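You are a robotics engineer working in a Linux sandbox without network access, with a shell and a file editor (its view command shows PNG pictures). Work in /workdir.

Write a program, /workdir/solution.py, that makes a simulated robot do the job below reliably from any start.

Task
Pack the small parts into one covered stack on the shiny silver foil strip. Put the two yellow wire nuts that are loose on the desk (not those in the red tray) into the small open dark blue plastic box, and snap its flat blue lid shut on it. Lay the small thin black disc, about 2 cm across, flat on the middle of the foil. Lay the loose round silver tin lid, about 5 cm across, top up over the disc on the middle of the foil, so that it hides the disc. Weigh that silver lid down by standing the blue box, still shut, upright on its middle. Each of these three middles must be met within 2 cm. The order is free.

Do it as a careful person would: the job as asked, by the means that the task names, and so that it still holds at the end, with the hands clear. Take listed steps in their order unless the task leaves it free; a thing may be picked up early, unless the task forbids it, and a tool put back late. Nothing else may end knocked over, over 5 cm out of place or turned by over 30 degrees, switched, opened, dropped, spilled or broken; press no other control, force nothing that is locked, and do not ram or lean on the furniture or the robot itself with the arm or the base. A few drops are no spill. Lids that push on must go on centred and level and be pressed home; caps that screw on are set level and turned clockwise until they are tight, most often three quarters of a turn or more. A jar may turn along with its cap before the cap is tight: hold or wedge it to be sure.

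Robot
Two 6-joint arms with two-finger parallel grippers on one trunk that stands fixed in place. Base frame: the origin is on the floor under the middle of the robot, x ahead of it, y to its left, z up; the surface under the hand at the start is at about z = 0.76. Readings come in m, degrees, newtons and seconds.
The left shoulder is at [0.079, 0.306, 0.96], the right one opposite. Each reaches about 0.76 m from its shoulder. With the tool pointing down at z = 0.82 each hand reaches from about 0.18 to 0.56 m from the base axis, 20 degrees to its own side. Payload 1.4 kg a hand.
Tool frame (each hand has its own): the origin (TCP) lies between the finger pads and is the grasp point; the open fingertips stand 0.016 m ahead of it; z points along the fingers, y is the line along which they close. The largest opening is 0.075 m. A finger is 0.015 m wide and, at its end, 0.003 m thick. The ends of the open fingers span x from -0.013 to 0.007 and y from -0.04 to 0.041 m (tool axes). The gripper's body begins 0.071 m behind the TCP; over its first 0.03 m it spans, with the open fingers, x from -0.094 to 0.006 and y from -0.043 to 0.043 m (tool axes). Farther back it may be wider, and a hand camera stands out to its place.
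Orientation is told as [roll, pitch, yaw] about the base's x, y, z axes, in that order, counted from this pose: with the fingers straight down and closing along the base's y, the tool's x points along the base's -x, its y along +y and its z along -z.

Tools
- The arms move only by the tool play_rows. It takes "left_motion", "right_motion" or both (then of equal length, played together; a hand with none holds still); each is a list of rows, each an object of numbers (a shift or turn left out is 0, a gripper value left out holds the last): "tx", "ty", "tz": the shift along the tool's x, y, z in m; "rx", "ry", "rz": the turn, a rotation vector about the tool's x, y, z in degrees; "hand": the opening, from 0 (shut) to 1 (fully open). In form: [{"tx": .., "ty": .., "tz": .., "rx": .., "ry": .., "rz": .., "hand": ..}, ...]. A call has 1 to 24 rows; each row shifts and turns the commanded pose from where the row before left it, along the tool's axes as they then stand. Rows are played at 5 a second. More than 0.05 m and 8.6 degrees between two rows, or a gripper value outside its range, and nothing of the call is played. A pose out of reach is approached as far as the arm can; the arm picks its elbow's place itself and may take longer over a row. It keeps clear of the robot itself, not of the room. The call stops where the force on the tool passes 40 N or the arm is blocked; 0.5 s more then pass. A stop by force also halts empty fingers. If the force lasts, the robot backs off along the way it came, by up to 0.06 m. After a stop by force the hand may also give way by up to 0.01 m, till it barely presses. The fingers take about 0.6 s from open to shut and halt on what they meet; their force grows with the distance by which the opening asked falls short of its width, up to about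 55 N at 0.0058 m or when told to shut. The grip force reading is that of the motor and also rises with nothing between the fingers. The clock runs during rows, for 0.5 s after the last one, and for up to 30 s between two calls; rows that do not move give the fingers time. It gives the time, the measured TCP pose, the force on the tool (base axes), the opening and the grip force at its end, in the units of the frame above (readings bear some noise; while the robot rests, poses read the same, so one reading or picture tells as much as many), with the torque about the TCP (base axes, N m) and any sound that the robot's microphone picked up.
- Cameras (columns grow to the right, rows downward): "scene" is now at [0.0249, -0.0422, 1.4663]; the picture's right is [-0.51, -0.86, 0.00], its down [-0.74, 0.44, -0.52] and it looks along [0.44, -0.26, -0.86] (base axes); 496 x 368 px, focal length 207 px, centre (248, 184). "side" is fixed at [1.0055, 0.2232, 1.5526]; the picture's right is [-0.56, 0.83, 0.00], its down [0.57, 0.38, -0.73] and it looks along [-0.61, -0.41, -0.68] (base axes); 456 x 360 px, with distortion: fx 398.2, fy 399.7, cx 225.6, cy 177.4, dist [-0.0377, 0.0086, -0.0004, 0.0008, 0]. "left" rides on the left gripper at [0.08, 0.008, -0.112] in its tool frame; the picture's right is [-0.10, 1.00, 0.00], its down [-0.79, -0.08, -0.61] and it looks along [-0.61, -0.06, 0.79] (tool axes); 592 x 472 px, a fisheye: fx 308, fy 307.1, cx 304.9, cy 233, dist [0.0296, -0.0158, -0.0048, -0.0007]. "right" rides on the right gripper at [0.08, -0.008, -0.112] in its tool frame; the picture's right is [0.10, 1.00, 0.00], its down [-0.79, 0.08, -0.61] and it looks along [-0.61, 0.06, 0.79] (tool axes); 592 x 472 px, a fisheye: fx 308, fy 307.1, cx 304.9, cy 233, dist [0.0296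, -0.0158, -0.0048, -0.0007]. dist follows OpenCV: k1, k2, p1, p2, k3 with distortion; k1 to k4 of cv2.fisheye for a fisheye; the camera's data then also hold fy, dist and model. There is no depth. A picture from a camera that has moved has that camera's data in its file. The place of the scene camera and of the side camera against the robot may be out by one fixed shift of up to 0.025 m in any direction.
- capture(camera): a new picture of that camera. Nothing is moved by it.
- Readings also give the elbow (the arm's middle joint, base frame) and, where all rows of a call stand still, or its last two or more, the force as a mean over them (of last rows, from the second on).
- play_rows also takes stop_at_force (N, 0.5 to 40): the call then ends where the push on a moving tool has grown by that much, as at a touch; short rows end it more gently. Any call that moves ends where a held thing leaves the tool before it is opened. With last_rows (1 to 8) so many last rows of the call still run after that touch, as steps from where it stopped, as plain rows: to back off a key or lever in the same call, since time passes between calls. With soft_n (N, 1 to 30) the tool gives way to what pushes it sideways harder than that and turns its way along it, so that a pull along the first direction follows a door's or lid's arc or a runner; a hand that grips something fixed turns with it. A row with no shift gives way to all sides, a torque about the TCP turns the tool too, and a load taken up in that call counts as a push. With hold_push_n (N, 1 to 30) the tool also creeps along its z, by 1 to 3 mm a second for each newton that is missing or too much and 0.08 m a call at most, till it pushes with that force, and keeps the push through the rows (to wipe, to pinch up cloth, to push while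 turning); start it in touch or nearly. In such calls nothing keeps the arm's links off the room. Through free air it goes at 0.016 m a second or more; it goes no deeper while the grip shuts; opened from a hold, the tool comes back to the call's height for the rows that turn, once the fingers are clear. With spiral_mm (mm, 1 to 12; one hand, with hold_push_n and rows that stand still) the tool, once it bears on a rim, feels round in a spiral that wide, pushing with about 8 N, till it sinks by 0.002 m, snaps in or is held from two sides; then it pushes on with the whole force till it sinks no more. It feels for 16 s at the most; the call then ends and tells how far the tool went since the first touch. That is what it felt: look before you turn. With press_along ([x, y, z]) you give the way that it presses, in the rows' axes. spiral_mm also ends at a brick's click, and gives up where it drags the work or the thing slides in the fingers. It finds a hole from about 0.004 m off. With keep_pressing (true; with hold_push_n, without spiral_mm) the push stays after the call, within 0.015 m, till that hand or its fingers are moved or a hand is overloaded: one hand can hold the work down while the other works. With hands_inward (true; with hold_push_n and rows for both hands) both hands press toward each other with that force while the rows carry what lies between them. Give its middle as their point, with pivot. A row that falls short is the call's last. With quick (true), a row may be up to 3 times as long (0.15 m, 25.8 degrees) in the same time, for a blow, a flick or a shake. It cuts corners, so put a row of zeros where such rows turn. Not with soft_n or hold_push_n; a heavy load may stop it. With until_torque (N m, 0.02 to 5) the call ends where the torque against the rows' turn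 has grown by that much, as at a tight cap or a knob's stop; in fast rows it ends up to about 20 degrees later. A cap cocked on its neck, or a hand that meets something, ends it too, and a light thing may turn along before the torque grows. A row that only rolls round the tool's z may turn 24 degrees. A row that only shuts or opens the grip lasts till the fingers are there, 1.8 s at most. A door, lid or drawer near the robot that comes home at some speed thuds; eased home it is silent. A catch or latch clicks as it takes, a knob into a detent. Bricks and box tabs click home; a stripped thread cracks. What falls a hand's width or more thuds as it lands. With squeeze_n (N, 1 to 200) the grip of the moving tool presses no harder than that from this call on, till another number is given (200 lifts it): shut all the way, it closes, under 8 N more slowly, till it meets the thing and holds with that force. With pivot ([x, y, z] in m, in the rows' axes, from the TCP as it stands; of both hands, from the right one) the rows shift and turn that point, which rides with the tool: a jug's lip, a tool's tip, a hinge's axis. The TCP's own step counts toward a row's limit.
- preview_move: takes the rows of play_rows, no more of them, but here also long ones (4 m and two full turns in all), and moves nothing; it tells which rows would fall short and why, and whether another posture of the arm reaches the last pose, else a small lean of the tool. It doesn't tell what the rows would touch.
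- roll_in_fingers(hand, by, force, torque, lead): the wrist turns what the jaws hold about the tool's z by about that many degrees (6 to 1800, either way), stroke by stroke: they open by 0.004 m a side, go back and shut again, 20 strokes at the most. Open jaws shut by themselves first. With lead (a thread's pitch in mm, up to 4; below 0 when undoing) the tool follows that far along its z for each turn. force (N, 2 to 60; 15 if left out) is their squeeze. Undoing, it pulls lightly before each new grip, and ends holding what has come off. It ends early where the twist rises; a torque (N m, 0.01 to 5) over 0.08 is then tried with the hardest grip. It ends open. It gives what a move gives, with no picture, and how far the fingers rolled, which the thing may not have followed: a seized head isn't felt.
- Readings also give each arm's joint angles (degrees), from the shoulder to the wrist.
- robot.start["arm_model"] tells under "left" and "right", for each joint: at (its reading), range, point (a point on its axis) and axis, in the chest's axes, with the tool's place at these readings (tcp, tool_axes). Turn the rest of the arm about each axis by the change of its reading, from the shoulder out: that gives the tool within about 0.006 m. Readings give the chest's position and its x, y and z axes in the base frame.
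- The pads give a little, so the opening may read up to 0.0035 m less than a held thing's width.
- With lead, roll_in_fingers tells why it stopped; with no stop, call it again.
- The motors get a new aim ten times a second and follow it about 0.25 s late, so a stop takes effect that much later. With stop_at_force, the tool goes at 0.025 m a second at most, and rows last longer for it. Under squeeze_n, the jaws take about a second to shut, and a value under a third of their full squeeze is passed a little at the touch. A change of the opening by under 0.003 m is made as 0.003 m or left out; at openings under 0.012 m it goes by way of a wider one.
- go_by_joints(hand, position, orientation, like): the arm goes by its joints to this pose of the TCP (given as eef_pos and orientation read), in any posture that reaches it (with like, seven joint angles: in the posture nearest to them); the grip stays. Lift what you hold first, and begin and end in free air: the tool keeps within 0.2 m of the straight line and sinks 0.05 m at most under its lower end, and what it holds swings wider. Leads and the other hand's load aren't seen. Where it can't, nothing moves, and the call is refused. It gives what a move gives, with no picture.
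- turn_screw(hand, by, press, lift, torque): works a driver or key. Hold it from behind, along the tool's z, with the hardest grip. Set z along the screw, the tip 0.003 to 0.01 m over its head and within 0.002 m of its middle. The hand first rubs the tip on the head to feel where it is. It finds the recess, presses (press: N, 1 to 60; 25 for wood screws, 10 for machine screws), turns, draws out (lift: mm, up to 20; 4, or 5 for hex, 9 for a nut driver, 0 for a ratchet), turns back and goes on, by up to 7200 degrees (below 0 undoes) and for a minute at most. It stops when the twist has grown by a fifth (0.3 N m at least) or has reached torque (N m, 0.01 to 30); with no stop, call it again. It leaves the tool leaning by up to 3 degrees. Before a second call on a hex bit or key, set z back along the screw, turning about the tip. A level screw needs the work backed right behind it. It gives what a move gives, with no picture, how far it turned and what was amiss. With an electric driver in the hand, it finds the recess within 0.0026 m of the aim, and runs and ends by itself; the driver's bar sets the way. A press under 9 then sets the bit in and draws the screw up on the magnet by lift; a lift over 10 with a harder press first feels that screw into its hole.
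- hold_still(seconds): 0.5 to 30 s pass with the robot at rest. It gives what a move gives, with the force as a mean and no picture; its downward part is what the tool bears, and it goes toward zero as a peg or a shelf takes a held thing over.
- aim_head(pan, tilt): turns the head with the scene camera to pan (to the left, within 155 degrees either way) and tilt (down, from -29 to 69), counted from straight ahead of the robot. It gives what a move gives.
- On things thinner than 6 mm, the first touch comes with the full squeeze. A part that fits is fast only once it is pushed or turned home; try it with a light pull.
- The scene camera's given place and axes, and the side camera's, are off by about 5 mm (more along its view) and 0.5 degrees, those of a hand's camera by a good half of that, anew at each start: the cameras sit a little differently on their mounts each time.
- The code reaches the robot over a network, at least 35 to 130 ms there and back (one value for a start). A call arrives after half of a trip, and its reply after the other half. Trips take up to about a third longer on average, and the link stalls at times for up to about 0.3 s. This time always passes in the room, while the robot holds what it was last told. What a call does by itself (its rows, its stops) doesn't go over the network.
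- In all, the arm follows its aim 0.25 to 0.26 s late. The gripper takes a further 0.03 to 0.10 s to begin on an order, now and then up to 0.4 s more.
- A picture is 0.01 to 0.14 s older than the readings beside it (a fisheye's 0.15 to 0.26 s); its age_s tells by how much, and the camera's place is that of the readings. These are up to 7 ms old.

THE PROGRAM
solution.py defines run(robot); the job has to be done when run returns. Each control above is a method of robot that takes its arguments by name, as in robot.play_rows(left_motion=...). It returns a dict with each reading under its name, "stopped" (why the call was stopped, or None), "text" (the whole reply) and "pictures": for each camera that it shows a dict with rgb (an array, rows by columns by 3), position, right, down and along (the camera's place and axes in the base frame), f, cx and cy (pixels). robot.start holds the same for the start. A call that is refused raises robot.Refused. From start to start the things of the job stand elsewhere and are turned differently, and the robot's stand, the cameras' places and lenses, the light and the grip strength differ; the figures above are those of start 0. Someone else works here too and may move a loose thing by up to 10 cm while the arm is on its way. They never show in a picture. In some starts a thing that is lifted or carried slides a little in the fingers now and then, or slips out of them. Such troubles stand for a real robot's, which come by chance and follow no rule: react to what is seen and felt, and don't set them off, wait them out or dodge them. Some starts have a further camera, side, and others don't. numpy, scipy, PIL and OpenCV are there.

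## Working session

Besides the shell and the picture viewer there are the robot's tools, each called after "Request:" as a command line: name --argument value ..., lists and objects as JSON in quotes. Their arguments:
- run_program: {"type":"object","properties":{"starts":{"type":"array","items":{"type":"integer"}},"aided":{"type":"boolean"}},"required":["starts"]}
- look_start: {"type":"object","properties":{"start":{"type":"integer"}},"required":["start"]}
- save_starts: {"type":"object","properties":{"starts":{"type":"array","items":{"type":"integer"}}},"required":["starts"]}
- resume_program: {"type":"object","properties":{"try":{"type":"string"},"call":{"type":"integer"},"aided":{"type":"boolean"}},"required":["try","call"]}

Start 0 reads:
time_s: 0.0
left_eef_pos: [0.3047, 0.3925, 0.9913]
left_orientation: [0.7, 0.0, 0.3]
left_force: [0.2, 0.4, 0.0]
left_moment: [0.01, 0.01, -0.03]
left_gripper_width: 0.0749
left_gripper_force: 0.1
left_joint angles: [-17.4, 6.6, 0.0, 95.0, 78.2, 90.7, -17.1]
left_elbow: [0.1081, 0.3151, 1.2219]
right_eef_pos: [0.2751, -0.282, 0.9928]
right_orientation: [0.5, -0.1, 0.0]
right_force: [0.2, -0.5, -0.2]
right_moment: [0.04, 0.04, 0.01]
right_gripper_width: 0.0749
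right_gripper_force: 0.1
right_joint angles: [3.7, -2.7, 0.0, 104.4, 78.3, 89.5, 3.7]
right_elbow: [0.067, -0.2999, 1.2238]
chest position: [-0.0002, 0.0001, 0.96]
chest axes: [[1.0, 0.0, 0.0], [0.0, 1.0, 0.0], [0.0, 0.0, 1.0]]
head pan, tilt: [-30.8, 59.0]
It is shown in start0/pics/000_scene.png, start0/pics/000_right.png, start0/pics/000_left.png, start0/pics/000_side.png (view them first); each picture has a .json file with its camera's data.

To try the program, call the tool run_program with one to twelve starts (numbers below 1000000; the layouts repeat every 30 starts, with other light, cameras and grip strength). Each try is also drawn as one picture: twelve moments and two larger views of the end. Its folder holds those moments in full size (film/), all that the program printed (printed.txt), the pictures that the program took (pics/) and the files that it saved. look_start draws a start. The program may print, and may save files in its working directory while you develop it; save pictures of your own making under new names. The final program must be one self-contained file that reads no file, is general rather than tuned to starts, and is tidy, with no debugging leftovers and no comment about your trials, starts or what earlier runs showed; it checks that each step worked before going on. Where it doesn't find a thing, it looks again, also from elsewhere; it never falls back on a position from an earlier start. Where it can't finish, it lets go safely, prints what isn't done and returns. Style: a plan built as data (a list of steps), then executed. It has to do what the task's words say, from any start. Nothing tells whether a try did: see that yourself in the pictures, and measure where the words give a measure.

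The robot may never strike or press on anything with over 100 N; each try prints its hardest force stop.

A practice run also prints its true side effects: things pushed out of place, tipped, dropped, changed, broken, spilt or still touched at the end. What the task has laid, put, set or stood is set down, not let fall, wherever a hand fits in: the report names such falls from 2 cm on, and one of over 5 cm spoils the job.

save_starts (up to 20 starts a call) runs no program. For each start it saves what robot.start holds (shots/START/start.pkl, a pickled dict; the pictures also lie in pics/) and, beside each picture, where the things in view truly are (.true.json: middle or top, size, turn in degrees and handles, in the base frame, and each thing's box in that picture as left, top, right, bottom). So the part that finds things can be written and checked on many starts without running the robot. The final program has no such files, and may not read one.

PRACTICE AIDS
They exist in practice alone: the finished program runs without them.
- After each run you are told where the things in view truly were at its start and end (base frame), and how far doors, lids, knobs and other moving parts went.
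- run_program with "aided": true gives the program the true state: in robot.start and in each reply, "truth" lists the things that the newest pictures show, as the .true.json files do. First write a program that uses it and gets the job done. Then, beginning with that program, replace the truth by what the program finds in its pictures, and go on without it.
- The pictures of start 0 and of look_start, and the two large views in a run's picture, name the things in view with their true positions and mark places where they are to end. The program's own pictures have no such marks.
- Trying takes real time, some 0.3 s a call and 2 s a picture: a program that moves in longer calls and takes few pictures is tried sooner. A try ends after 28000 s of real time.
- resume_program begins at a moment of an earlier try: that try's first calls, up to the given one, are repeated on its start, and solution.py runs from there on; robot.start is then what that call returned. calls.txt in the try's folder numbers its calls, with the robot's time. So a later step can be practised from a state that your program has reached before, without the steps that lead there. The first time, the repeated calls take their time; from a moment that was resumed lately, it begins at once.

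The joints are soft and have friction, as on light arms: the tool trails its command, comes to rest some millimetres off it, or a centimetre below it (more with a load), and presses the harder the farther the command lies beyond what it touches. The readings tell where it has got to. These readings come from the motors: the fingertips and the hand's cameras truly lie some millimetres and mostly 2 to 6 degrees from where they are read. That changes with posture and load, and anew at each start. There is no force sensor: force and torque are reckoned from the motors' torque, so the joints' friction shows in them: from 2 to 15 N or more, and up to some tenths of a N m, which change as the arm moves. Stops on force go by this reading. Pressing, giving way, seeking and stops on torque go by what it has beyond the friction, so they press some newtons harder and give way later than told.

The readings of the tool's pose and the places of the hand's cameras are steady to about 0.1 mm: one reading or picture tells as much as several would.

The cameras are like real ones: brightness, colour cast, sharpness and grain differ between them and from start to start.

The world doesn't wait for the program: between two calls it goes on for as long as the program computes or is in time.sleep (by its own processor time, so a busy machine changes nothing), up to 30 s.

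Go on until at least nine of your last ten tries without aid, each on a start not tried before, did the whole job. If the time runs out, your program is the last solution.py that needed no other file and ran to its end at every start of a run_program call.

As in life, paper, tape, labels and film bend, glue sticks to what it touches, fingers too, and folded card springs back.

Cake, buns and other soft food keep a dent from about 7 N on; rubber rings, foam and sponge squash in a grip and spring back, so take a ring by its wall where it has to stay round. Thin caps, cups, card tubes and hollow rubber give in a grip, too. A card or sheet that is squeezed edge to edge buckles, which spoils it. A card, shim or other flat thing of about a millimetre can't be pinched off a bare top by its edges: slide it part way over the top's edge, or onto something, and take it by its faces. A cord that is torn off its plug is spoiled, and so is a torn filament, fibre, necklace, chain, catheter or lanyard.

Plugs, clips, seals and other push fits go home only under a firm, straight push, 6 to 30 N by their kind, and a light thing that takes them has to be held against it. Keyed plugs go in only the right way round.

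```bash
cd /workdir; ls -laR . | head -60; cat start0/pics/*.json | head -150; nproc; free -g; python3 -V; pip list 2>/dev/null
```

```text
.:
total 16
drwxr-xr-x  4 agent agent 4096 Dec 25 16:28 .
drwxr-xr-x 22 root  root  4096 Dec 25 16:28 ..
drwxr-xr-x  2 agent agent 4096 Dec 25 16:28 pics
drwxr-xr-x  3 agent agent 4096 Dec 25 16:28 start0

./pics:
total 8
drwxr-xr-x 2 agent agent 4096 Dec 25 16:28 .
drwxr-xr-x 4 agent agent 4096 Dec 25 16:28 ..

./start0:
total 12
drwxr-xr-x 3 agent agent 4096 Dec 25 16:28 .
drwxr-xr-x 4 agent agent 4096 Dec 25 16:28 ..
drwxr-xr-x 2 agent agent 4096 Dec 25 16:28 pics

./start0/pics:
total 1320
drwxr-xr-x 2 agent agent   4096 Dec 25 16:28 .
drwxr-xr-x 3 agent agent   4096 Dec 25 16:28 ..
-rw-r--r-- 1 agent agent    277 Jan  1  1970 000_left.json
-rw-r--r-- 1 agent agent 350770 Jan  1  1970 000_left.png
-rw-r--r-- 1 agent agent    272 Jan  1  1970 000_right.json
-rw-r--r-- 1 agent agent 423640 Jan  1  1970 000_right.png
-rw-r--r-- 1 agent agent    200 Jan  1  1970 000_scene.json
-rw-r--r-- 1 agent agent 258658 Jan  1  1970 000_scene.png
-rw-r--r-- 1 agent agent    277 Jan  1  1970 000_side.json
-rw-r--r-- 1 agent agent 285182 Jan  1  1970 000_side.png
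{"position": [0.2244, 0.3985, 1.1024], "right": [0.0931, 0.9955, 0.0132], "down": [0.7879, -0.0818, 0.6102], "along": [0.6087, -0.0463, -0.7921], "f": 308.0, "cx": 304.9, "cy": 233.0, "fy": 307.1, "dist": [0.0296, -0.0158, -0.0048, -0.0007], "model": "fisheye", "age_s": 0.199}{"position": [0.1954, -0.2911, 1.1044], "right": [-0.0976, 0.9952, 0.01], "down": [0.7864, 0.071, 0.6136], "along": [0.61, 0.0677, -0.7895], "f": 308.0, "cx": 304.9, "cy": 233.0, "fy": 307.1, "dist": [0.0296, -0.0158, -0.0048, -0.0007], "model": "fisheye", "age_s": 0.208}{"position": [0.0249, -0.0422, 1.4663], "right": [-0.5116, -0.8592, 0.0], "down": [-0.7363, 0.4384, -0.5154], "along": [0.4429, -0.2637, -0.8569], "f": 206.6, "cx": 248.0, "cy": 184.0, "age_s": 0.108}{"position": [1.0055, 0.2232, 1.5526], "right": [-0.5551, 0.8318, 0.0], "down": [0.5686, 0.3795, -0.7299], "along": [-0.6071, -0.4052, -0.6836], "f": 398.2, "cx": 225.6, "cy": 177.4, "fy": 399.7, "dist": [-0.0377, 0.0086, -0.0004, 0.0008, 0], "model": "radial", "age_s": 0.112}2
               total        used        free      shared  buff/cache   available
Mem:               3           0           3           0           0           3
Swap:              0           0           0
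Python 3.13.15
```

View /workdir/start0/pics/000_scene.png

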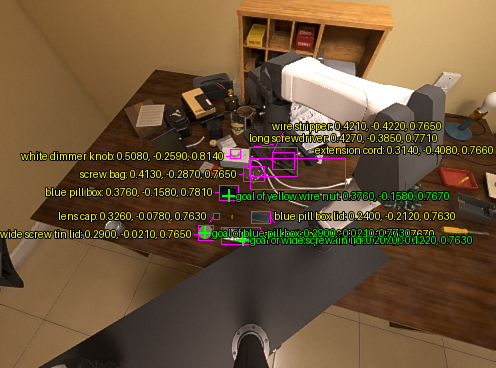

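View /workdir/start0/pics/000_right.png

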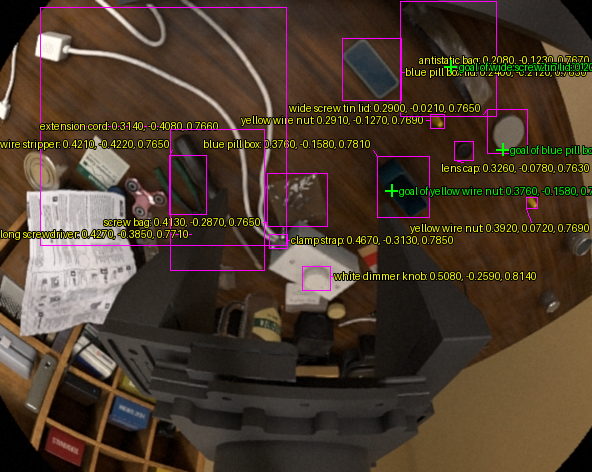

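View /workdir/start0/pics/000_left.png

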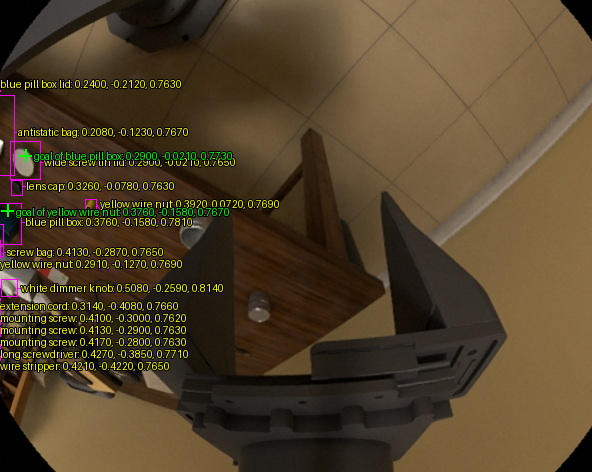

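View /workdir/start0/pics/000_side.png

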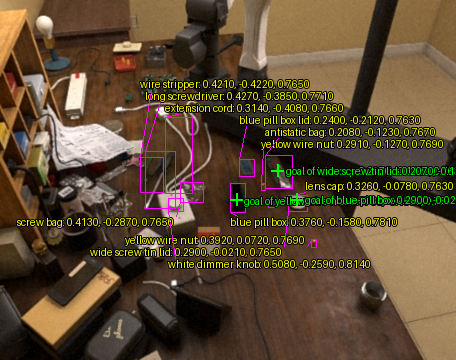

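Request:
save_starts --starts '[0,1,2,3,4,5,6,7,8,9,10,11,12,13,14,15,16,17,18,19]'

```text
shots/0: start.pkl, pics/000_scene.true.json, pics/000_right.true.json, pics/000_left.true.json, pics/000_side.true.json
shots/1: start.pkl, pics/000_scene.true.json, pics/000_right.true.json, pics/000_left.true.json, pics/000_side.true.json
shots/2: start.pkl, pics/000_scene.true.json, pics/000_right.true.json, pics/000_left.true.json, pics/000_side.true.json
shots/3: start.pkl, pics/000_scene.true.json, pics/000_right.true.json, pics/000_left.true.json, pics/000_side.true.json
shots/4: start.pkl, pics/000_scene.true.json, pics/000_right.true.json, pics/000_left.true.json, pics/000_side.true.json
shots/5: start.pkl, pics/000_scene.true.json, pics/000_right.true.json, pics/000_left.true.json, pics/000_side.true.json
shots/6: start.pkl, pics/000_scene.true.json, pics/000_right.true.json, pics/000_left.true.json, pics/000_side.true.json
shots/7: start.pkl, pics/000_scene.true.json, pics/000_right.true.json, pics/000_left.true.json, pics/000_side.true.json
shots/8: start.pkl, pics/000_scene.true.json, pics/000_right.true.json, pics/000_left.true.json, pics/000_side.true.json
shots/9: start.pkl, pics/000_scene.true.json, pics/000_right.true.json, pics/000_left.true.json, pics/000_side.true.json
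shots/10: start.pkl, pics/000_scene.true.json, pics/000_right.true.json, pics/000_left.true.json, pics/000_side.true.json
shots/11: start.pkl, pics/000_scene.true.json, pics/000_right.true.json, pics/000_left.true.json, pics/000_side.true.json
shots/12: start.pkl, pics/000_scene.true.json, pics/000_right.true.json, pics/000_left.true.json, pics/000_side.true.json
shots/13: start.pkl, pics/000_scene.true.json, pics/000_right.true.json, pics/000_left.true.json, pics/000_side.true.json
shots/14: start.pkl, pics/000_scene.true.json, pics/000_right.true.json, pics/000_left.true.json, pics/000_side.true.json
shots/15: start.pkl, pics/000_scene.true.json, pics/000_right.true.json, pics/000_left.true.json, pics/000_side.true.json
shots/16: start.pkl, pics/000_scene.true.json, pics/000_right.true.json, pics/000_left.true.json, pics/000_side.true.json
shots/17: start.pkl, pics/000_scene.true.json, pics/000_right.true.json, pics/000_left.true.json, pics/000_side.true.json
shots/18: start.pkl, pics/000_scene.true.json, pics/000_right.true.json, pics/000_left.true.json, pics/000_side.true.json
shots/19: start.pkl, pics/000_scene.true.json, pics/000_right.true.json, pics/000_left.true.json, pics/000_side.true.json
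```

```bash
cd /workdir; ls shots/0 shots/0/pics; cat shots/0/pics/000_scene.true.json; echo; python3 -c "
import pickle
d=pickle.load(open('shots/0/start.pkl','rb'))
for k,v in d.items():
    if k=='pictures':
        for c,p in v.items(): print(c,{a:(b if a!='rgb' else b.shape) for a,b in p.items()})
    else: print(k,repr(v))
"; python3 -c "
import numpy,scipy,cv2,PIL;print(numpy.__version__,scipy.__version__,cv2.__version__,PIL.__version__)"; python3 -c "import sklearn"; python3 -c "import torch"; python3 -c "import matplotlib"; which gcc g++ cc
```

```text
shots/0:
pics
start.pkl

shots/0/pics:
000_left.json
000_left.png
000_left.true.json
000_right.json
000_right.png
000_right.true.json
000_scene.json
000_scene.png
000_scene.true.json
000_side.json
000_side.png
000_side.true.json
{"time_s": 0.0, "things": [{"name": "yellow wire nut", "centre": [0.392, 0.072, 0.769], "size": [0.011, 0.011, 0.018], "yaw": -41.0, "tilt": 0, "foot_top_z": [0.76, 0.778]}, {"name": "blue pill box", "centre": [0.376, -0.158, 0.781], "size": [0.064, 0.03, 0.042], "yaw": -135.0, "tilt": 0, "foot_top_z": [0.76, 0.802], "box": [219, 185, 238, 200]}, {"name": "yellow wire nut", "centre": [0.291, -0.127, 0.769], "size": [0.011, 0.011, 0.018], "yaw": -74.0, "tilt": 0, "foot_top_z": [0.76, 0.778]}, {"name": "lens cap", "centre": [0.326, -0.078, 0.763], "size": [0.022, 0.022, 0.006], "yaw": -115.0, "tilt": 0, "foot_top_z": [0.76, 0.766], "box": [213, 213, 219, 219]}, {"name": "antistatic bag", "centre": [0.208, -0.123, 0.767], "corners": [[0.171, -0.188, 0.771], [0.271, -0.083, 0.774], [0.245, -0.056, 0.761], [0.144, -0.163, 0.76]], "top_z": 0.784, "own_corners": [[0.245, -0.056, 0.761], [0.144, -0.163, 0.76], [0.171, -0.188, 0.771], [0.271, -0.083, 0.774]], "lies_open": 1.0, "box": [221, 227, 260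, 244]}, {"name": "wide screw tin lid", "centre": [0.29, -0.021, 0.765], "size": [0.051, 0.05, 0.01], "yaw": -135.0, "tilt": 0, "foot_top_z": [0.76, 0.77], "box": [198, 225, 213, 240]}, {"name": "blue pill box lid", "centre": [0.24, -0.212, 0.763], "size": [0.066, 0.032, 0.006], "yaw": -135.0, "tilt": 0, "foot_top_z": [0.76, 0.766], "box": [251, 211, 270, 223]}, {"name": "extension cord", "centre": [0.314, -0.408, 0.766], "corners": [[0.48, -0.301, 0.78], [0.48, -0.301, 0.78], [0.188, -0.565, 0.772], [0.188, -0.565, 0.772]], "top_z": 0.78, "box": [250, 158, 345, 189]}, {"name": "screw bag", "centre": [0.413, -0.287, 0.765], "corners": [[0.453, -0.31, 0.765], [0.434, -0.246, 0.766], [0.37, -0.264, 0.765], [0.389, -0.33, 0.764]], "top_z": 0.773, "own_corners": [[0.37, -0.264, 0.765], [0.389, -0.33, 0.764], [0.453, -0.31, 0.765], [0.434, -0.246, 0.766]], "lies_open": 1.0, "box": [243, 166, 264, 181]}, {"name": "mounting screw", "centre": [0.41, -0.3, 0.762], "size": [0.022, 0.006, 0.006], "yaw": -27.0, "tilt": 3, "foot_top_z": [0.759, 0.766]}, {"name": "mounting screw", "centre": [0.413, -0.29, 0.763], "size": [0.022, 0.006, 0.006], "yaw": -32.0, "tilt": 3, "foot_top_z": [0.759, 0.766]}, {"name": "mounting screw", "centre": [0.417, -0.28, 0.763], "size": [0.022, 0.006, 0.006], "yaw": -39.0, "tilt": 3, "foot_top_z": [0.759, 0.766]}, {"name": "long screwdriver", "centre": [0.427, -0.385, 0.771], "size": [0.232, 0.026, 0.023], "yaw": 22.0, "tilt": 0, "foot_top_z": [0.76, 0.783], "box": [249, 147, 297, 176]}, {"name": "clamp strap", "centre": [0.467, -0.313, 0.785], "moves": "slides", "axis": [0.0, 0.0, -1.0], "now": 0.0001, "shut_open": [0.002, 0.0]}, {"name": "white dimmer knob", "centre": [0.508, -0.259, 0.814], "handles": [[0.508, -0.259, 0.814]], "moves": "turns", "axis":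 [0.0, 0.0, -1.0], "pivot": [0.508, -0.259, 0.814], "now": -0.0, "shut_open": [0.0, 300.0], "box": [230, 149, 240, 158]}, {"name": "wire stripper", "centre": [0.421, -0.422, 0.765], "size": [0.144, 0.03, 0.011], "yaw": 23.0, "tilt": 0, "foot_top_z": [0.759, 0.771], "box": [272, 152, 294, 169]}]}
stopped None
text 'time_s: 0.0\nleft_eef_pos: [0.3047, 0.3925, 0.9913]\nleft_orientation: [0.7, 0.0, 0.3]\nleft_force: [0.2, 0.4, 0.0]\nleft_moment: [0.01, 0.01, -0.03]\nleft_gripper_width: 0.0749\nleft_gripper_force: 0.1\nleft_joint angles: [-17.4, 6.6, 0.0, 95.0, 78.2, 90.7, -17.1]\nleft_elbow: [0.1081, 0.3151, 1.2219]\nright_eef_pos: [0.2751, -0.282, 0.9928]\nright_orientation: [0.5, -0.1, 0.0]\nright_force: [0.2, -0.5, -0.2]\nright_moment: [0.04, 0.04, 0.01]\nright_gripper_width: 0.0749\nright_gripper_force: 0.1\nright_joint angles: [3.7, -2.7, 0.0, 104.4, 78.3, 89.5, 3.7]\nright_elbow: [0.067, -0.2999, 1.2238]\nchest position: [-0.0002, 0.0001, 0.96]\nchest axes: [[1.0, 0.0, 0.0], [0.0, 1.0, 0.0], [0.0, 0.0, 1.0]]\nhead pan, tilt: [-30.8, 59.0]'
time_s 0.0
left_eef_pos [0.3047, 0.3925, 0.9913]
left_orientation [0.7, 0.0, 0.3]
left_force [0.2, 0.4, 0.0]
left_moment [0.01, 0.01, -0.03]
left_gripper_width 0.0749
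left_gripper_force 0.1
left_joint angles [-17.4, 6.6, 0.0, 95.0, 78.2, 90.7, -17.1]
left_elbow [0.1081, 0.3151, 1.2219]
right_eef_pos [0.2751, -0.282, 0.9928]
right_orientation [0.5, -0.1, 0.0]
right_force [0.2, -0.5, -0.2]
right_moment [0.04, 0.04, 0.01]
right_gripper_width 0.0749
right_gripper_force 0.1
right_joint angles [3.7, -2.7, 0.0, 104.4, 78.3, 89.5, 3.7]
right_elbow [0.067, -0.2999, 1.2238]
chest position [-0.0002, 0.0001, 0.96]
chest axes [[1.0, 0.0, 0.0], [0.0, 1.0, 0.0], [0.0, 0.0, 1.0]]
head pan, tilt [-30.8, 59.0]
scene {'position': array([ 0.0249, -0.0422,  1.4663]), 'right': array([-0.5116, -0.8592,  0.    ]), 'down': array([-0.7363,  0.4384, -0.5154]), 'along': array([ 0.4429, -0.2637, -0.8569]), 'f': 206.6, 'cx': 248.0, 'cy': 184.0, 'age_s': 0.108, 'rgb': (368, 496, 3)}
right {'position': array([ 0.1954, -0.2911,  1.1044]), 'right': array([-0.0976,  0.9952,  0.01  ]), 'down': array([0.7864, 0.071 , 0.6136]), 'along': array([ 0.61  ,  0.0677, -0.7895]), 'f': 308.0, 'cx': 304.9, 'cy': 233.0, 'fy': 307.1, 'dist': array([ 0.0296, -0.0158, -0.0048, -0.0007]), 'model': 'fisheye', 'age_s': 0.208, 'rgb': (472, 592, 3)}
left {'position': array([0.2244, 0.3985, 1.1024]), 'right': array([0.0931, 0.9955, 0.0132]), 'down': array([ 0.7879, -0.0818,  0.6102]), 'along': array([ 0.6087, -0.0463, -0.7921]), 'f': 308.0, 'cx': 304.9, 'cy': 233.0, 'fy': 307.1, 'dist': array([ 0.0296, -0.0158, -0.0048, -0.0007]), 'model': 'fisheye', 'age_s': 0.199, 'rgb': (472, 592, 3)}
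side {'position': array([1.0055, 0.2232, 1.5526]), 'right': array([-0.5551,  0.8318,  0.    ]), 'down': array([ 0.5686,  0.3795, -0.7299]), 'along': array([-0.6071, -0.4052, -0.6836]), 'f': 398.2, 'cx': 225.6, 'cy': 177.4, 'fy': 399.7, 'dist': array([-0.0377,  0.0086, -0.0004,  0.0008,  0.    ]), 'model': 'radial', 'age_s': 0.112, 'rgb': (360, 456, 3)}
arm_model {'left': {'at': [-17.4, 6.63, 0.0, 95.02, 78.18, 90.7, -17.12], 'range': [[-148.0, 173.0], [-88.0, 118.0], [0.0, 0.0], [2.0, 175.0], [-88.0, 88.0], [2.0, 178.0], [-118.0, 118.0]], 'point': [[0.06, 0.3, -0.0409], [0.0791, 0.306, 0.0], [0.0791, 0.306, 0.0], [0.1082, 0.3151, 0.2622], [0.3487, 0.3905, 0.2715], [0.3866, 0.4024, 0.1976], [0.3489, 0.391, 0.1622]], 'axis': [[0.0, 0.0, -1.0], [-0.2991, 0.9542, 0.0], [0.0, 0.0, 0.0], [-0.2991, 0.9542, 0.0], [-0.2991, 0.9542, 0.0], [0.9542, 0.2991, 0.0029], [0.0009, -0.0126, 0.9999]], 'slides': [False, False, False, False, False, False, False], 'tcp': [0.3048, 0.3924, 0.0313], 'tool_axes': [[-1.0, -0.005, 0.0008], [-0.0049, 0.9999, 0.0126], [-0.0009, 0.0126, -0.9999]]}, 'right': {'at': [3.66, -2.74, 0.0, 104.35, 78.29, 89.48, 3.65], 'range': [[-148.0, 173.0], [-88.0, 118.0], [0.0, 0.0], [2.0, 175.0], [-88.0, 88.0], [2.0, 178.0], [-118.0, 118.0]], 'point': [[0.06, -0.3, -0.0409], [0.08, -0.2987, 0.0], [0.08, -0.2987, 0.0], [0.0674, -0.2995, 0.2637], [0.3189, -0.2834, 0.2731], [0.3585, -0.2809, 0.1992], [0.3191, -0.2831, 0.1638]], 'axis': [[0.0, 0.0, 1.0], [-0.0639, 0.998, 0.0], [0.0, 0.0, 0.0], [-0.0639, 0.998, 0.0], [-0.0639, 0.998, 0.0], [-0.998, -0.0639, -0.0017], [0.0011, 0.0091, -1.0]], 'slides': [False, False, False, False, False, False, False], 'tcp': [0.2752, -0.2819, 0.0328], 'tool_axes': [[-1.0, -0.0002, -0.0011], [-0.0002, 1.0, 0.0091], [0.0011, 0.0091, -1.0]]}}
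2.3.5 1.16.1 4.12.0 12.3.0Traceback (most recent call last):
  File "<string>", line 1, in <module>
    import sklearn
ModuleNotFoundError: No module named 'sklearn'
Traceback (most recent call last):
  File "<string>", line 1, in <module>
    import torch
ModuleNotFoundError: No module named 'torch'
Traceback (most recent call last):
  File "<string>", line 1, in <module>
    import matplotlib
ModuleNotFoundError: No module named 'matplotlib'
which: no gcc in (/usr/local/sbin:/usr/local/bin:/usr/sbin:/usr/bin:/sbin:/bin)
which: no g++ in (/usr/local/sbin:/usr/local/bin:/usr/sbin:/usr/bin:/sbin:/bin)
which: no cc in (/usr/local/sbin:/usr/local/bin:/usr/sbin:/usr/bin:/sbin:/bin)
```

Request:
save_starts --starts '[20,21,22,23,24,25,26,27,28,29,30,31,32,33,34,35,36,37,38,39]'

```text
shots/20: start.pkl, pics/000_scene.true.json, pics/000_right.true.json, pics/000_left.true.json, pics/000_side.true.json
shots/21: start.pkl, pics/000_scene.true.json, pics/000_right.true.json, pics/000_left.true.json, pics/000_side.true.json
shots/22: start.pkl, pics/000_scene.true.json, pics/000_right.true.json, pics/000_left.true.json, pics/000_side.true.json
shots/23: start.pkl, pics/000_scene.true.json, pics/000_right.true.json, pics/000_left.true.json, pics/000_side.true.json
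shots/24: start.pkl, pics/000_scene.true.json, pics/000_right.true.json, pics/000_left.true.json, pics/000_side.true.json
shots/25: start.pkl, pics/000_scene.true.json, pics/000_right.true.json, pics/000_left.true.json, pics/000_side.true.json
shots/26: start.pkl, pics/000_scene.true.json, pics/000_right.true.json, pics/000_left.true.json, pics/000_side.true.json
shots/27: start.pkl, pics/000_scene.true.json, pics/000_right.true.json, pics/000_left.true.json, pics/000_side.true.json
shots/28: start.pkl, pics/000_scene.true.json, pics/000_right.true.json, pics/000_left.true.json, pics/000_side.true.json
shots/29: start.pkl, pics/000_scene.true.json, pics/000_right.true.json, pics/000_left.true.json, pics/000_side.true.json
shots/30: start.pkl, pics/000_scene.true.json, pics/000_right.true.json, pics/000_left.true.json, pics/000_side.true.json
shots/31: start.pkl, pics/000_scene.true.json, pics/000_right.true.json, pics/000_left.true.json, pics/000_side.true.json
shots/32: start.pkl, pics/000_scene.true.json, pics/000_right.true.json, pics/000_left.true.json, pics/000_side.true.json
shots/33: start.pkl, pics/000_scene.true.json, pics/000_right.true.json, pics/000_left.true.json, pics/000_side.true.json
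shots/34: start.pkl, pics/000_scene.true.json, pics/000_right.true.json, pics/000_left.true.json, pics/000_side.true.json
shots/35: start.pkl, pics/000_scene.true.json, pics/000_right.true.json, pics/000_left.true.json, pics/000_side.true.json
shots/36: start.pkl, pics/000_scene.true.json, pics/000_right.true.json, pics/000_left.true.json, pics/000_side.true.json
shots/37: start.pkl, pics/000_scene.true.json, pics/000_right.true.json, pics/000_left.true.json, pics/000_side.true.json
shots/38: start.pkl, pics/000_scene.true.json, pics/000_right.true.json, pics/000_left.true.json, pics/000_side.true.json
shots/39: start.pkl, pics/000_scene.true.json, pics/000_right.true.json, pics/000_left.true.json, pics/000_side.true.json
```

```bash
cd /workdir; mkdir -p dev view; cat > dev/lay.py <<'E'
import json,pickle,glob,os
for s in range(40):
    T={}
    nuts=[]
    for f in glob.glob(f'shots/{s}/pics/*.true.json'):
        for t in json.load(open(f))['things']:
            if t['name']=='yellow wire nut':
                if not any(n['centre']==t['centre'] for n in nuts): nuts.append(t)
            else: T[t['name']]=t
    d=pickle.load(open(f'shots/{s}/start.pkl','rb'))
    def c(n):
        if n not in T: return 'None'
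        t=T[n]; return '%.3f %.3f y%s'%(t['centre'][0],t['centre'][1],t.get('yaw',''))
    print(s,'box',c('blue pill box'),'| lid',c('blue pill box lid'),'| disc',c('lens cap'),'| tin',c('wide screw tin lid'),'| foil',c('antistatic bag'),'| nuts',[(n['centre'],n['tilt']) for n in nuts], list(d['pictures']), d['head pan, tilt'])
E
python3 dev/lay.py
```

```text
0 box 0.376 -0.158 y-135.0 | lid 0.240 -0.212 y-135.0 | disc 0.326 -0.078 y-115.0 | tin 0.290 -0.021 y-135.0 | foil 0.208 -0.123 y | nuts [([0.392, 0.072, 0.769], 0), ([0.291, -0.127, 0.769], 0)] ['scene', 'right', 'left', 'side'] [-30.8, 59.0]
1 box 0.305 0.060 y-90.0 | lid 0.320 -0.080 y-90.0 | disc 0.192 0.218 y81.0 | tin 0.220 0.090 y-90.0 | foil 0.234 -0.040 y | nuts [([0.301, 0.32, 0.769], 0), ([0.345, 0.009, 0.769], 0)] ['scene', 'right', 'left', 'side'] [-1.6, 58.3]
2 box 0.328 -0.029 y-90.0 | lid 0.320 -0.180 y-90.0 | disc 0.253 0.140 y-18.0 | tin 0.220 -0.010 y-90.0 | foil 0.234 -0.140 y | nuts [([0.378, 0.223, 0.769], 0), ([0.308, 0.09, 0.769], 0)] ['scene', 'right', 'left', 'side'] [4.9, 61.9]
3 box 0.357 -0.072 y-90.0 | lid 0.320 -0.180 y-90.0 | disc 0.297 0.119 y17.0 | tin 0.220 -0.010 y-90.0 | foil 0.234 -0.140 y | nuts [([0.31, 0.19, 0.769], 0), ([0.354, 0.078, 0.769], 0)] ['scene', 'right', 'left', 'side'] [14.9, 63.0]
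4 box 0.328 -0.079 y-90.0 | lid 0.320 -0.180 y-90.0 | disc 0.374 -0.025 y-84.0 | tin 0.220 -0.010 y-90.0 | foil 0.234 -0.140 y | nuts [([0.334, 0.272, 0.769], 0), ([0.383, 0.143, 0.769], 0)] ['scene', 'right', 'left', 'side'] [-5.6, 56.9]
5 box 0.343 -0.100 y-135.0 | lid 0.240 -0.212 y-135.0 | disc 0.393 -0.048 y52.0 | tin 0.290 -0.021 y-135.0 | foil 0.208 -0.123 y | nuts [([0.523, 0.009, 0.769], 0), ([0.33, -0.05, 0.769], 0)] ['scene', 'right', 'left', 'side'] [2.8, 64.3]
6 box 0.334 0.011 y-90.0 | lid 0.320 -0.130 y-90.0 | disc 0.311 0.203 y-92.0 | tin 0.220 0.040 y-90.0 | foil 0.234 -0.090 y | nuts [([0.283, 0.163, 0.769], 0), ([0.229, 0.144, 0.769], 0)] ['scene', 'right', 'left', 'side'] [-1.1, 62.2]
7 box 0.313 -0.163 y-135.0 | lid 0.240 -0.283 y-135.0 | disc 0.484 -0.129 y-153.0 | tin 0.290 -0.092 y-135.0 | foil 0.208 -0.194 y | nuts [([0.438, 0.01, 0.769], 0), ([0.366, -0.088, 0.769], 0)] ['scene', 'right', 'left', 'side'] [-14.3, 53.7]
8 box 0.328 -0.161 y-135.0 | lid 0.240 -0.212 y-135.0 | disc 0.357 0.124 y65.0 | tin 0.290 -0.021 y-135.0 | foil 0.208 -0.123 y | nuts [([0.381, -0.057, 0.769], 0), ([0.32, -0.098, 0.769], 0)] ['scene', 'right', 'left', 'side'] [-24.3, 56.8]
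9 box 0.368 0.010 y-90.0 | lid 0.320 -0.130 y-90.0 | disc 0.252 0.139 y-76.0 | tin 0.220 0.040 y-90.0 | foil 0.234 -0.090 y | nuts [([0.301, 0.054, 0.769], 0), ([0.294, 0.121, 0.769], 0)] ['scene', 'right', 'left', 'side'] [-9.9, 59.4]
10 box 0.382 -0.061 y-90.0 | lid 0.320 -0.180 y-90.0 | disc 0.334 0.169 y178.0 | tin 0.220 -0.010 y-90.0 | foil 0.234 -0.140 y | nuts [([0.366, 0.146, 0.769], 0), ([0.333, 0.087, 0.769], 0)] ['scene', 'right', 'left', 'side'] [-13.1, 62.8]
11 box 0.383 -0.161 y-135.0 | lid 0.240 -0.212 y-135.0 | disc 0.359 -0.066 y24.0 | tin 0.290 -0.021 y-135.0 | foil 0.208 -0.123 y | nuts [([0.499, -0.021, 0.769], 0), ([0.399, 0.007, 0.769], 0)] ['scene', 'right', 'left', 'side'] [-30.9, 60.8]
12 box 0.379 -0.081 y-90.0 | lid 0.320 -0.180 y-90.0 | disc 0.214 0.143 y71.0 | tin 0.220 -0.010 y-90.0 | foil 0.234 -0.140 y | nuts [([0.263, 0.214, 0.769], 0), ([0.328, 0.127, 0.769], 0)] ['scene', 'right', 'left', 'side'] [-13.3, 57.8]
13 box 0.317 -0.071 y-135.0 | lid 0.240 -0.212 y-135.0 | disc 0.431 -0.003 y141.0 | tin 0.290 -0.021 y-135.0 | foil 0.208 -0.123 y | nuts [([0.421, 0.11, 0.769], 0), ([0.334, 0.004, 0.769], 0)] ['scene', 'right', 'left', 'side'] [-23.7, 54.7]
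14 box 0.373 -0.045 y-90.0 | lid 0.320 -0.180 y-90.0 | disc 0.369 0.090 y2.0 | tin 0.220 -0.010 y-90.0 | foil 0.234 -0.140 y | nuts [([0.292, 0.096, 0.769], 0), ([0.312, 0.011, 0.769], 0)] ['scene', 'right', 'left', 'side'] [-16.6, 68.1]
15 box 0.381 0.034 y-90.0 | lid 0.320 -0.080 y-90.0 | disc 0.233 0.244 y23.0 | tin 0.220 0.090 y-90.0 | foil 0.234 -0.040 y | nuts [([0.357, 0.208, 0.769], 0), ([0.286, 0.103, 0.769], 0)] ['scene', 'right', 'left', 'side'] [25.9, 65.8]
16 box 0.350 -0.076 y-90.0 | lid 0.320 -0.180 y-90.0 | disc 0.311 0.150 y-94.0 | tin 0.220 -0.010 y-90.0 | foil 0.234 -0.140 y | nuts [([0.279, 0.209, 0.769], 0), ([0.306, -0.031, 0.769], 0)] ['scene', 'right', 'left', 'side'] [-2.7, 58.6]
17 box 0.320 -0.101 y-135.0 | lid 0.240 -0.212 y-135.0 | disc 0.328 0.033 y-25.0 | tin 0.290 -0.021 y-135.0 | foil 0.208 -0.123 y | nuts [([0.409, -0.131, 0.769], 0), ([0.433, -0.088, 0.769], 0)] ['scene', 'right', 'left', 'side'] [-17.5, 59.4]
18 box 0.335 -0.021 y-90.0 | lid 0.320 -0.130 y-90.0 | disc 0.301 0.182 y76.0 | tin 0.220 0.040 y-90.0 | foil 0.234 -0.090 y | nuts [([0.299, 0.12, 0.769], 0), ([0.314, 0.055, 0.769], 0)] ['scene', 'right', 'left', 'side'] [-2.0, 61.7]
19 box 0.334 -0.023 y-90.0 | lid 0.320 -0.130 y-90.0 | disc 0.276 0.183 y-13.0 | tin 0.220 0.040 y-90.0 | foil 0.234 -0.090 y | nuts [([0.375, 0.302, 0.769], 0), ([0.297, 0.032, 0.769], 0)] ['scene', 'right', 'left', 'side'] [-0.2, 56.8]
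20 box 0.345 -0.033 y-90.0 | lid 0.320 -0.180 y-90.0 | disc 0.293 -0.067 y70.0 | tin 0.220 -0.010 y-90.0 | foil 0.234 -0.140 y | nuts [([0.258, 0.184, 0.769], 0), ([0.246, 0.048, 0.769], 0)] ['scene', 'right', 'left', 'side'] [-17.7, 60.8]
21 box 0.362 0.133 y-90.0 | lid 0.320 0.020 y-90.0 | disc 0.301 0.229 y170.0 | tin 0.220 0.190 y-90.0 | foil 0.234 0.060 y | nuts [([0.342, 0.475, 0.769], 0), ([0.341, 0.374, 0.769], 0)] ['scene', 'right', 'left', 'side'] [22.8, 57.2]
22 box 0.316 -0.047 y-90.0 | lid 0.320 -0.180 y-90.0 | disc 0.314 0.180 y84.0 | tin 0.220 -0.010 y-90.0 | foil 0.234 -0.140 y | nuts [([0.277, 0.181, 0.769], 0), ([0.233, 0.067, 0.769], 0)] ['scene', 'right', 'left', 'side'] [14.5, 65.4]
23 box 0.375 -0.059 y-90.0 | lid 0.320 -0.180 y-90.0 | disc 0.288 0.121 y-179.0 | tin 0.220 -0.010 y-90.0 | foil 0.234 -0.140 y | nuts [([0.285, 0.035, 0.769], 0), ([0.315, 0.157, 0.769], 0)] ['scene', 'right', 'left', 'side'] [-15.5, 57.1]
24 box 0.318 -0.041 y-90.0 | lid 0.320 -0.180 y-90.0 | disc 0.285 0.116 y-78.0 | tin 0.220 -0.010 y-90.0 | foil 0.234 -0.140 y | nuts [([0.239, 0.171, 0.769], 0), ([0.362, 0.017, 0.769], 0)] ['scene', 'right', 'left', 'side'] [-19.4, 64.2]
25 box 0.361 -0.063 y-90.0 | lid 0.320 -0.180 y-90.0 | disc 0.251 0.101 y106.0 | tin 0.220 -0.010 y-90.0 | foil 0.234 -0.140 y | nuts [([0.326, 0.087, 0.769], 0), ([0.297, 0.113, 0.769], 0)] ['scene', 'right', 'left', 'side'] [-9.6, 54.0]
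26 box 0.371 -0.049 y-90.0 | lid 0.320 -0.180 y-90.0 | disc 0.310 0.140 y104.0 | tin 0.220 -0.010 y-90.0 | foil 0.234 -0.140 y | nuts [([0.384, 0.064, 0.769], 0), ([0.382, 0.016, 0.769], 0)] ['scene', 'right', 'left', 'side'] [13.5, 54.0]
27 box 0.360 -0.100 y-90.0 | lid 0.320 -0.230 y-90.0 | disc 0.280 -0.093 y-163.0 | tin 0.220 -0.060 y-90.0 | foil 0.234 -0.190 y | nuts [([0.282, 0.003, 0.769], 0), ([0.37, 0.056, 0.769], 0)] ['scene', 'right', 'left', 'side'] [-13.2, 60.6]
28 box 0.312 -0.053 y-90.0 | lid 0.320 -0.180 y-90.0 | disc 0.269 0.006 y-1.0 | tin 0.220 -0.010 y-90.0 | foil 0.234 -0.140 y | nuts [([0.325, 0.177, 0.769], 0), ([0.296, 0.069, 0.769], 0)] ['scene', 'right', 'left', 'side'] [-7.2, 55.9]
29 box 0.310 -0.078 y-135.0 | lid 0.240 -0.212 y-135.0 | disc 0.323 -0.158 y-40.0 | tin 0.290 -0.021 y-135.0 | foil 0.208 -0.123 y | nuts [([0.571, 0.047, 0.769], 0), ([0.452, 0.011, 0.769], 0)] ['scene', 'right', 'left', 'side'] [-23.6, 54.2]
30 box 0.376 -0.158 y-135.0 | lid 0.240 -0.212 y-135.0 | disc 0.326 -0.078 y-115.0 | tin 0.290 -0.021 y-135.0 | foil 0.208 -0.123 y | nuts [([0.392, 0.072, 0.769], 0), ([0.291, -0.127, 0.769], 0)] ['scene', 'right', 'left', 'side'] [5.7, 66.1]
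31 box 0.305 0.060 y-90.0 | lid 0.320 -0.080 y-90.0 | disc 0.192 0.218 y81.0 | tin 0.220 0.090 y-90.0 | foil 0.234 -0.040 y | nuts [([0.301, 0.32, 0.769], 0), ([0.345, 0.009, 0.769], 0)] ['scene', 'right', 'left', 'side'] [-0.7, 59.7]
32 box 0.328 -0.029 y-90.0 | lid 0.320 -0.180 y-90.0 | disc 0.253 0.140 y-17.0 | tin 0.220 -0.010 y-90.0 | foil 0.234 -0.140 y | nuts [([0.378, 0.223, 0.769], 0), ([0.308, 0.09, 0.769], 0)] ['scene', 'right', 'left', 'side'] [-6.8, 56.0]
33 box 0.357 -0.072 y-90.0 | lid 0.320 -0.180 y-90.0 | disc 0.297 0.119 y17.0 | tin 0.220 -0.010 y-90.0 | foil 0.234 -0.140 y | nuts [([0.31, 0.19, 0.769], 0), ([0.354, 0.078, 0.769], 0)] ['scene', 'right', 'left', 'side'] [2.2, 60.7]
34 box 0.328 -0.079 y-90.0 | lid 0.320 -0.180 y-90.0 | disc 0.374 -0.025 y-84.0 | tin 0.220 -0.010 y-90.0 | foil 0.234 -0.140 y | nuts [([0.334, 0.272, 0.769], 0), ([0.383, 0.143, 0.769], 0)] ['scene', 'right', 'left', 'side'] [-6.2, 54.0]
35 box 0.343 -0.100 y-135.0 | lid 0.240 -0.212 y-135.0 | disc 0.393 -0.048 y52.0 | tin 0.290 -0.021 y-135.0 | foil 0.208 -0.123 y | nuts [([0.523, 0.009, 0.769], 0), ([0.33, -0.05, 0.769], 0)] ['scene', 'right', 'left', 'side'] [5.8, 64.3]
36 box 0.334 0.011 y-90.0 | lid 0.320 -0.130 y-90.0 | disc 0.311 0.203 y-92.0 | tin 0.220 0.040 y-90.0 | foil 0.234 -0.090 y | nuts [([0.283, 0.163, 0.769], 0), ([0.229, 0.144, 0.769], 0)] ['scene', 'right', 'left', 'side'] [-1.5, 57.0]
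37 box 0.313 -0.163 y-135.0 | lid 0.240 -0.283 y-135.0 | disc 0.484 -0.129 y-153.0 | tin 0.290 -0.092 y-135.0 | foil 0.208 -0.194 y | nuts [([0.438, 0.01, 0.769], 0), ([0.366, -0.088, 0.769], 0)] ['scene', 'right', 'left', 'side'] [-21.4, 53.2]
38 box 0.328 -0.161 y-135.0 | lid 0.240 -0.212 y-135.0 | disc 0.357 0.124 y65.0 | tin 0.290 -0.021 y-135.0 | foil 0.208 -0.123 y | nuts [([0.381, -0.057, 0.769], 0), ([0.32, -0.098, 0.769], 0)] ['scene', 'right', 'left', 'side'] [-19.9, 56.5]
39 box 0.368 0.010 y-90.0 | lid 0.320 -0.130 y-90.0 | disc 0.252 0.139 y-76.0 | tin 0.220 0.040 y-90.0 | foil 0.234 -0.090 y | nuts [([0.301, 0.054, 0.769], 0), ([0.294, 0.121, 0.769], 0)] ['scene', 'right', 'left', 'side'] [7.5, 56.6]
```

```bash
cd /workdir; cat > dev/mont.py <<'E'
import sys,cv2,numpy as np
def mont(files,out,cols=3,scale=1.0,labels=None):
    ims=[cv2.imread(f) if isinstance(f,str) else f for f in files]
    ims=[cv2.resize(i,None,fx=scale,fy=scale,interpolation=cv2.INTER_CUBIC if scale>1 else cv2.INTER_AREA) for i in ims]
    h=max(i.shape[0] for i in ims);w=max(i.shape[1] for i in ims)
    rows=(len(ims)+cols-1)//cols
    M=np.zeros((rows*h,cols*w,3),np.uint8)
    for k,i in enumerate(ims):
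        r,c=divmod(k,cols);M[r*h:r*h+i.shape[0],c*w:c*w+i.shape[1]]=i
        lab=labels[k] if labels else (files[k][-28:] if isinstance(files[k],str) else str(k))
        cv2.putText(M,lab,(c*w+3,r*h+14),0,0.45,(0,255,0),1)
    cv2.imwrite(out,M)
if __name__=='__main__':
    mont(sys.argv[4:],sys.argv[1],int(sys.argv[2]),float(sys.argv[3]))
E
python3 dev/mont.py view/a.png 2 1.6 shots/0/pics/000_{scene,side,right,left}.png;python3 dev/mont.py view/b.png 3 1.1 shots/{1,2,3,5,7,21,27,29,15}/pics/000_scene.png
```

```text
(no output)
```

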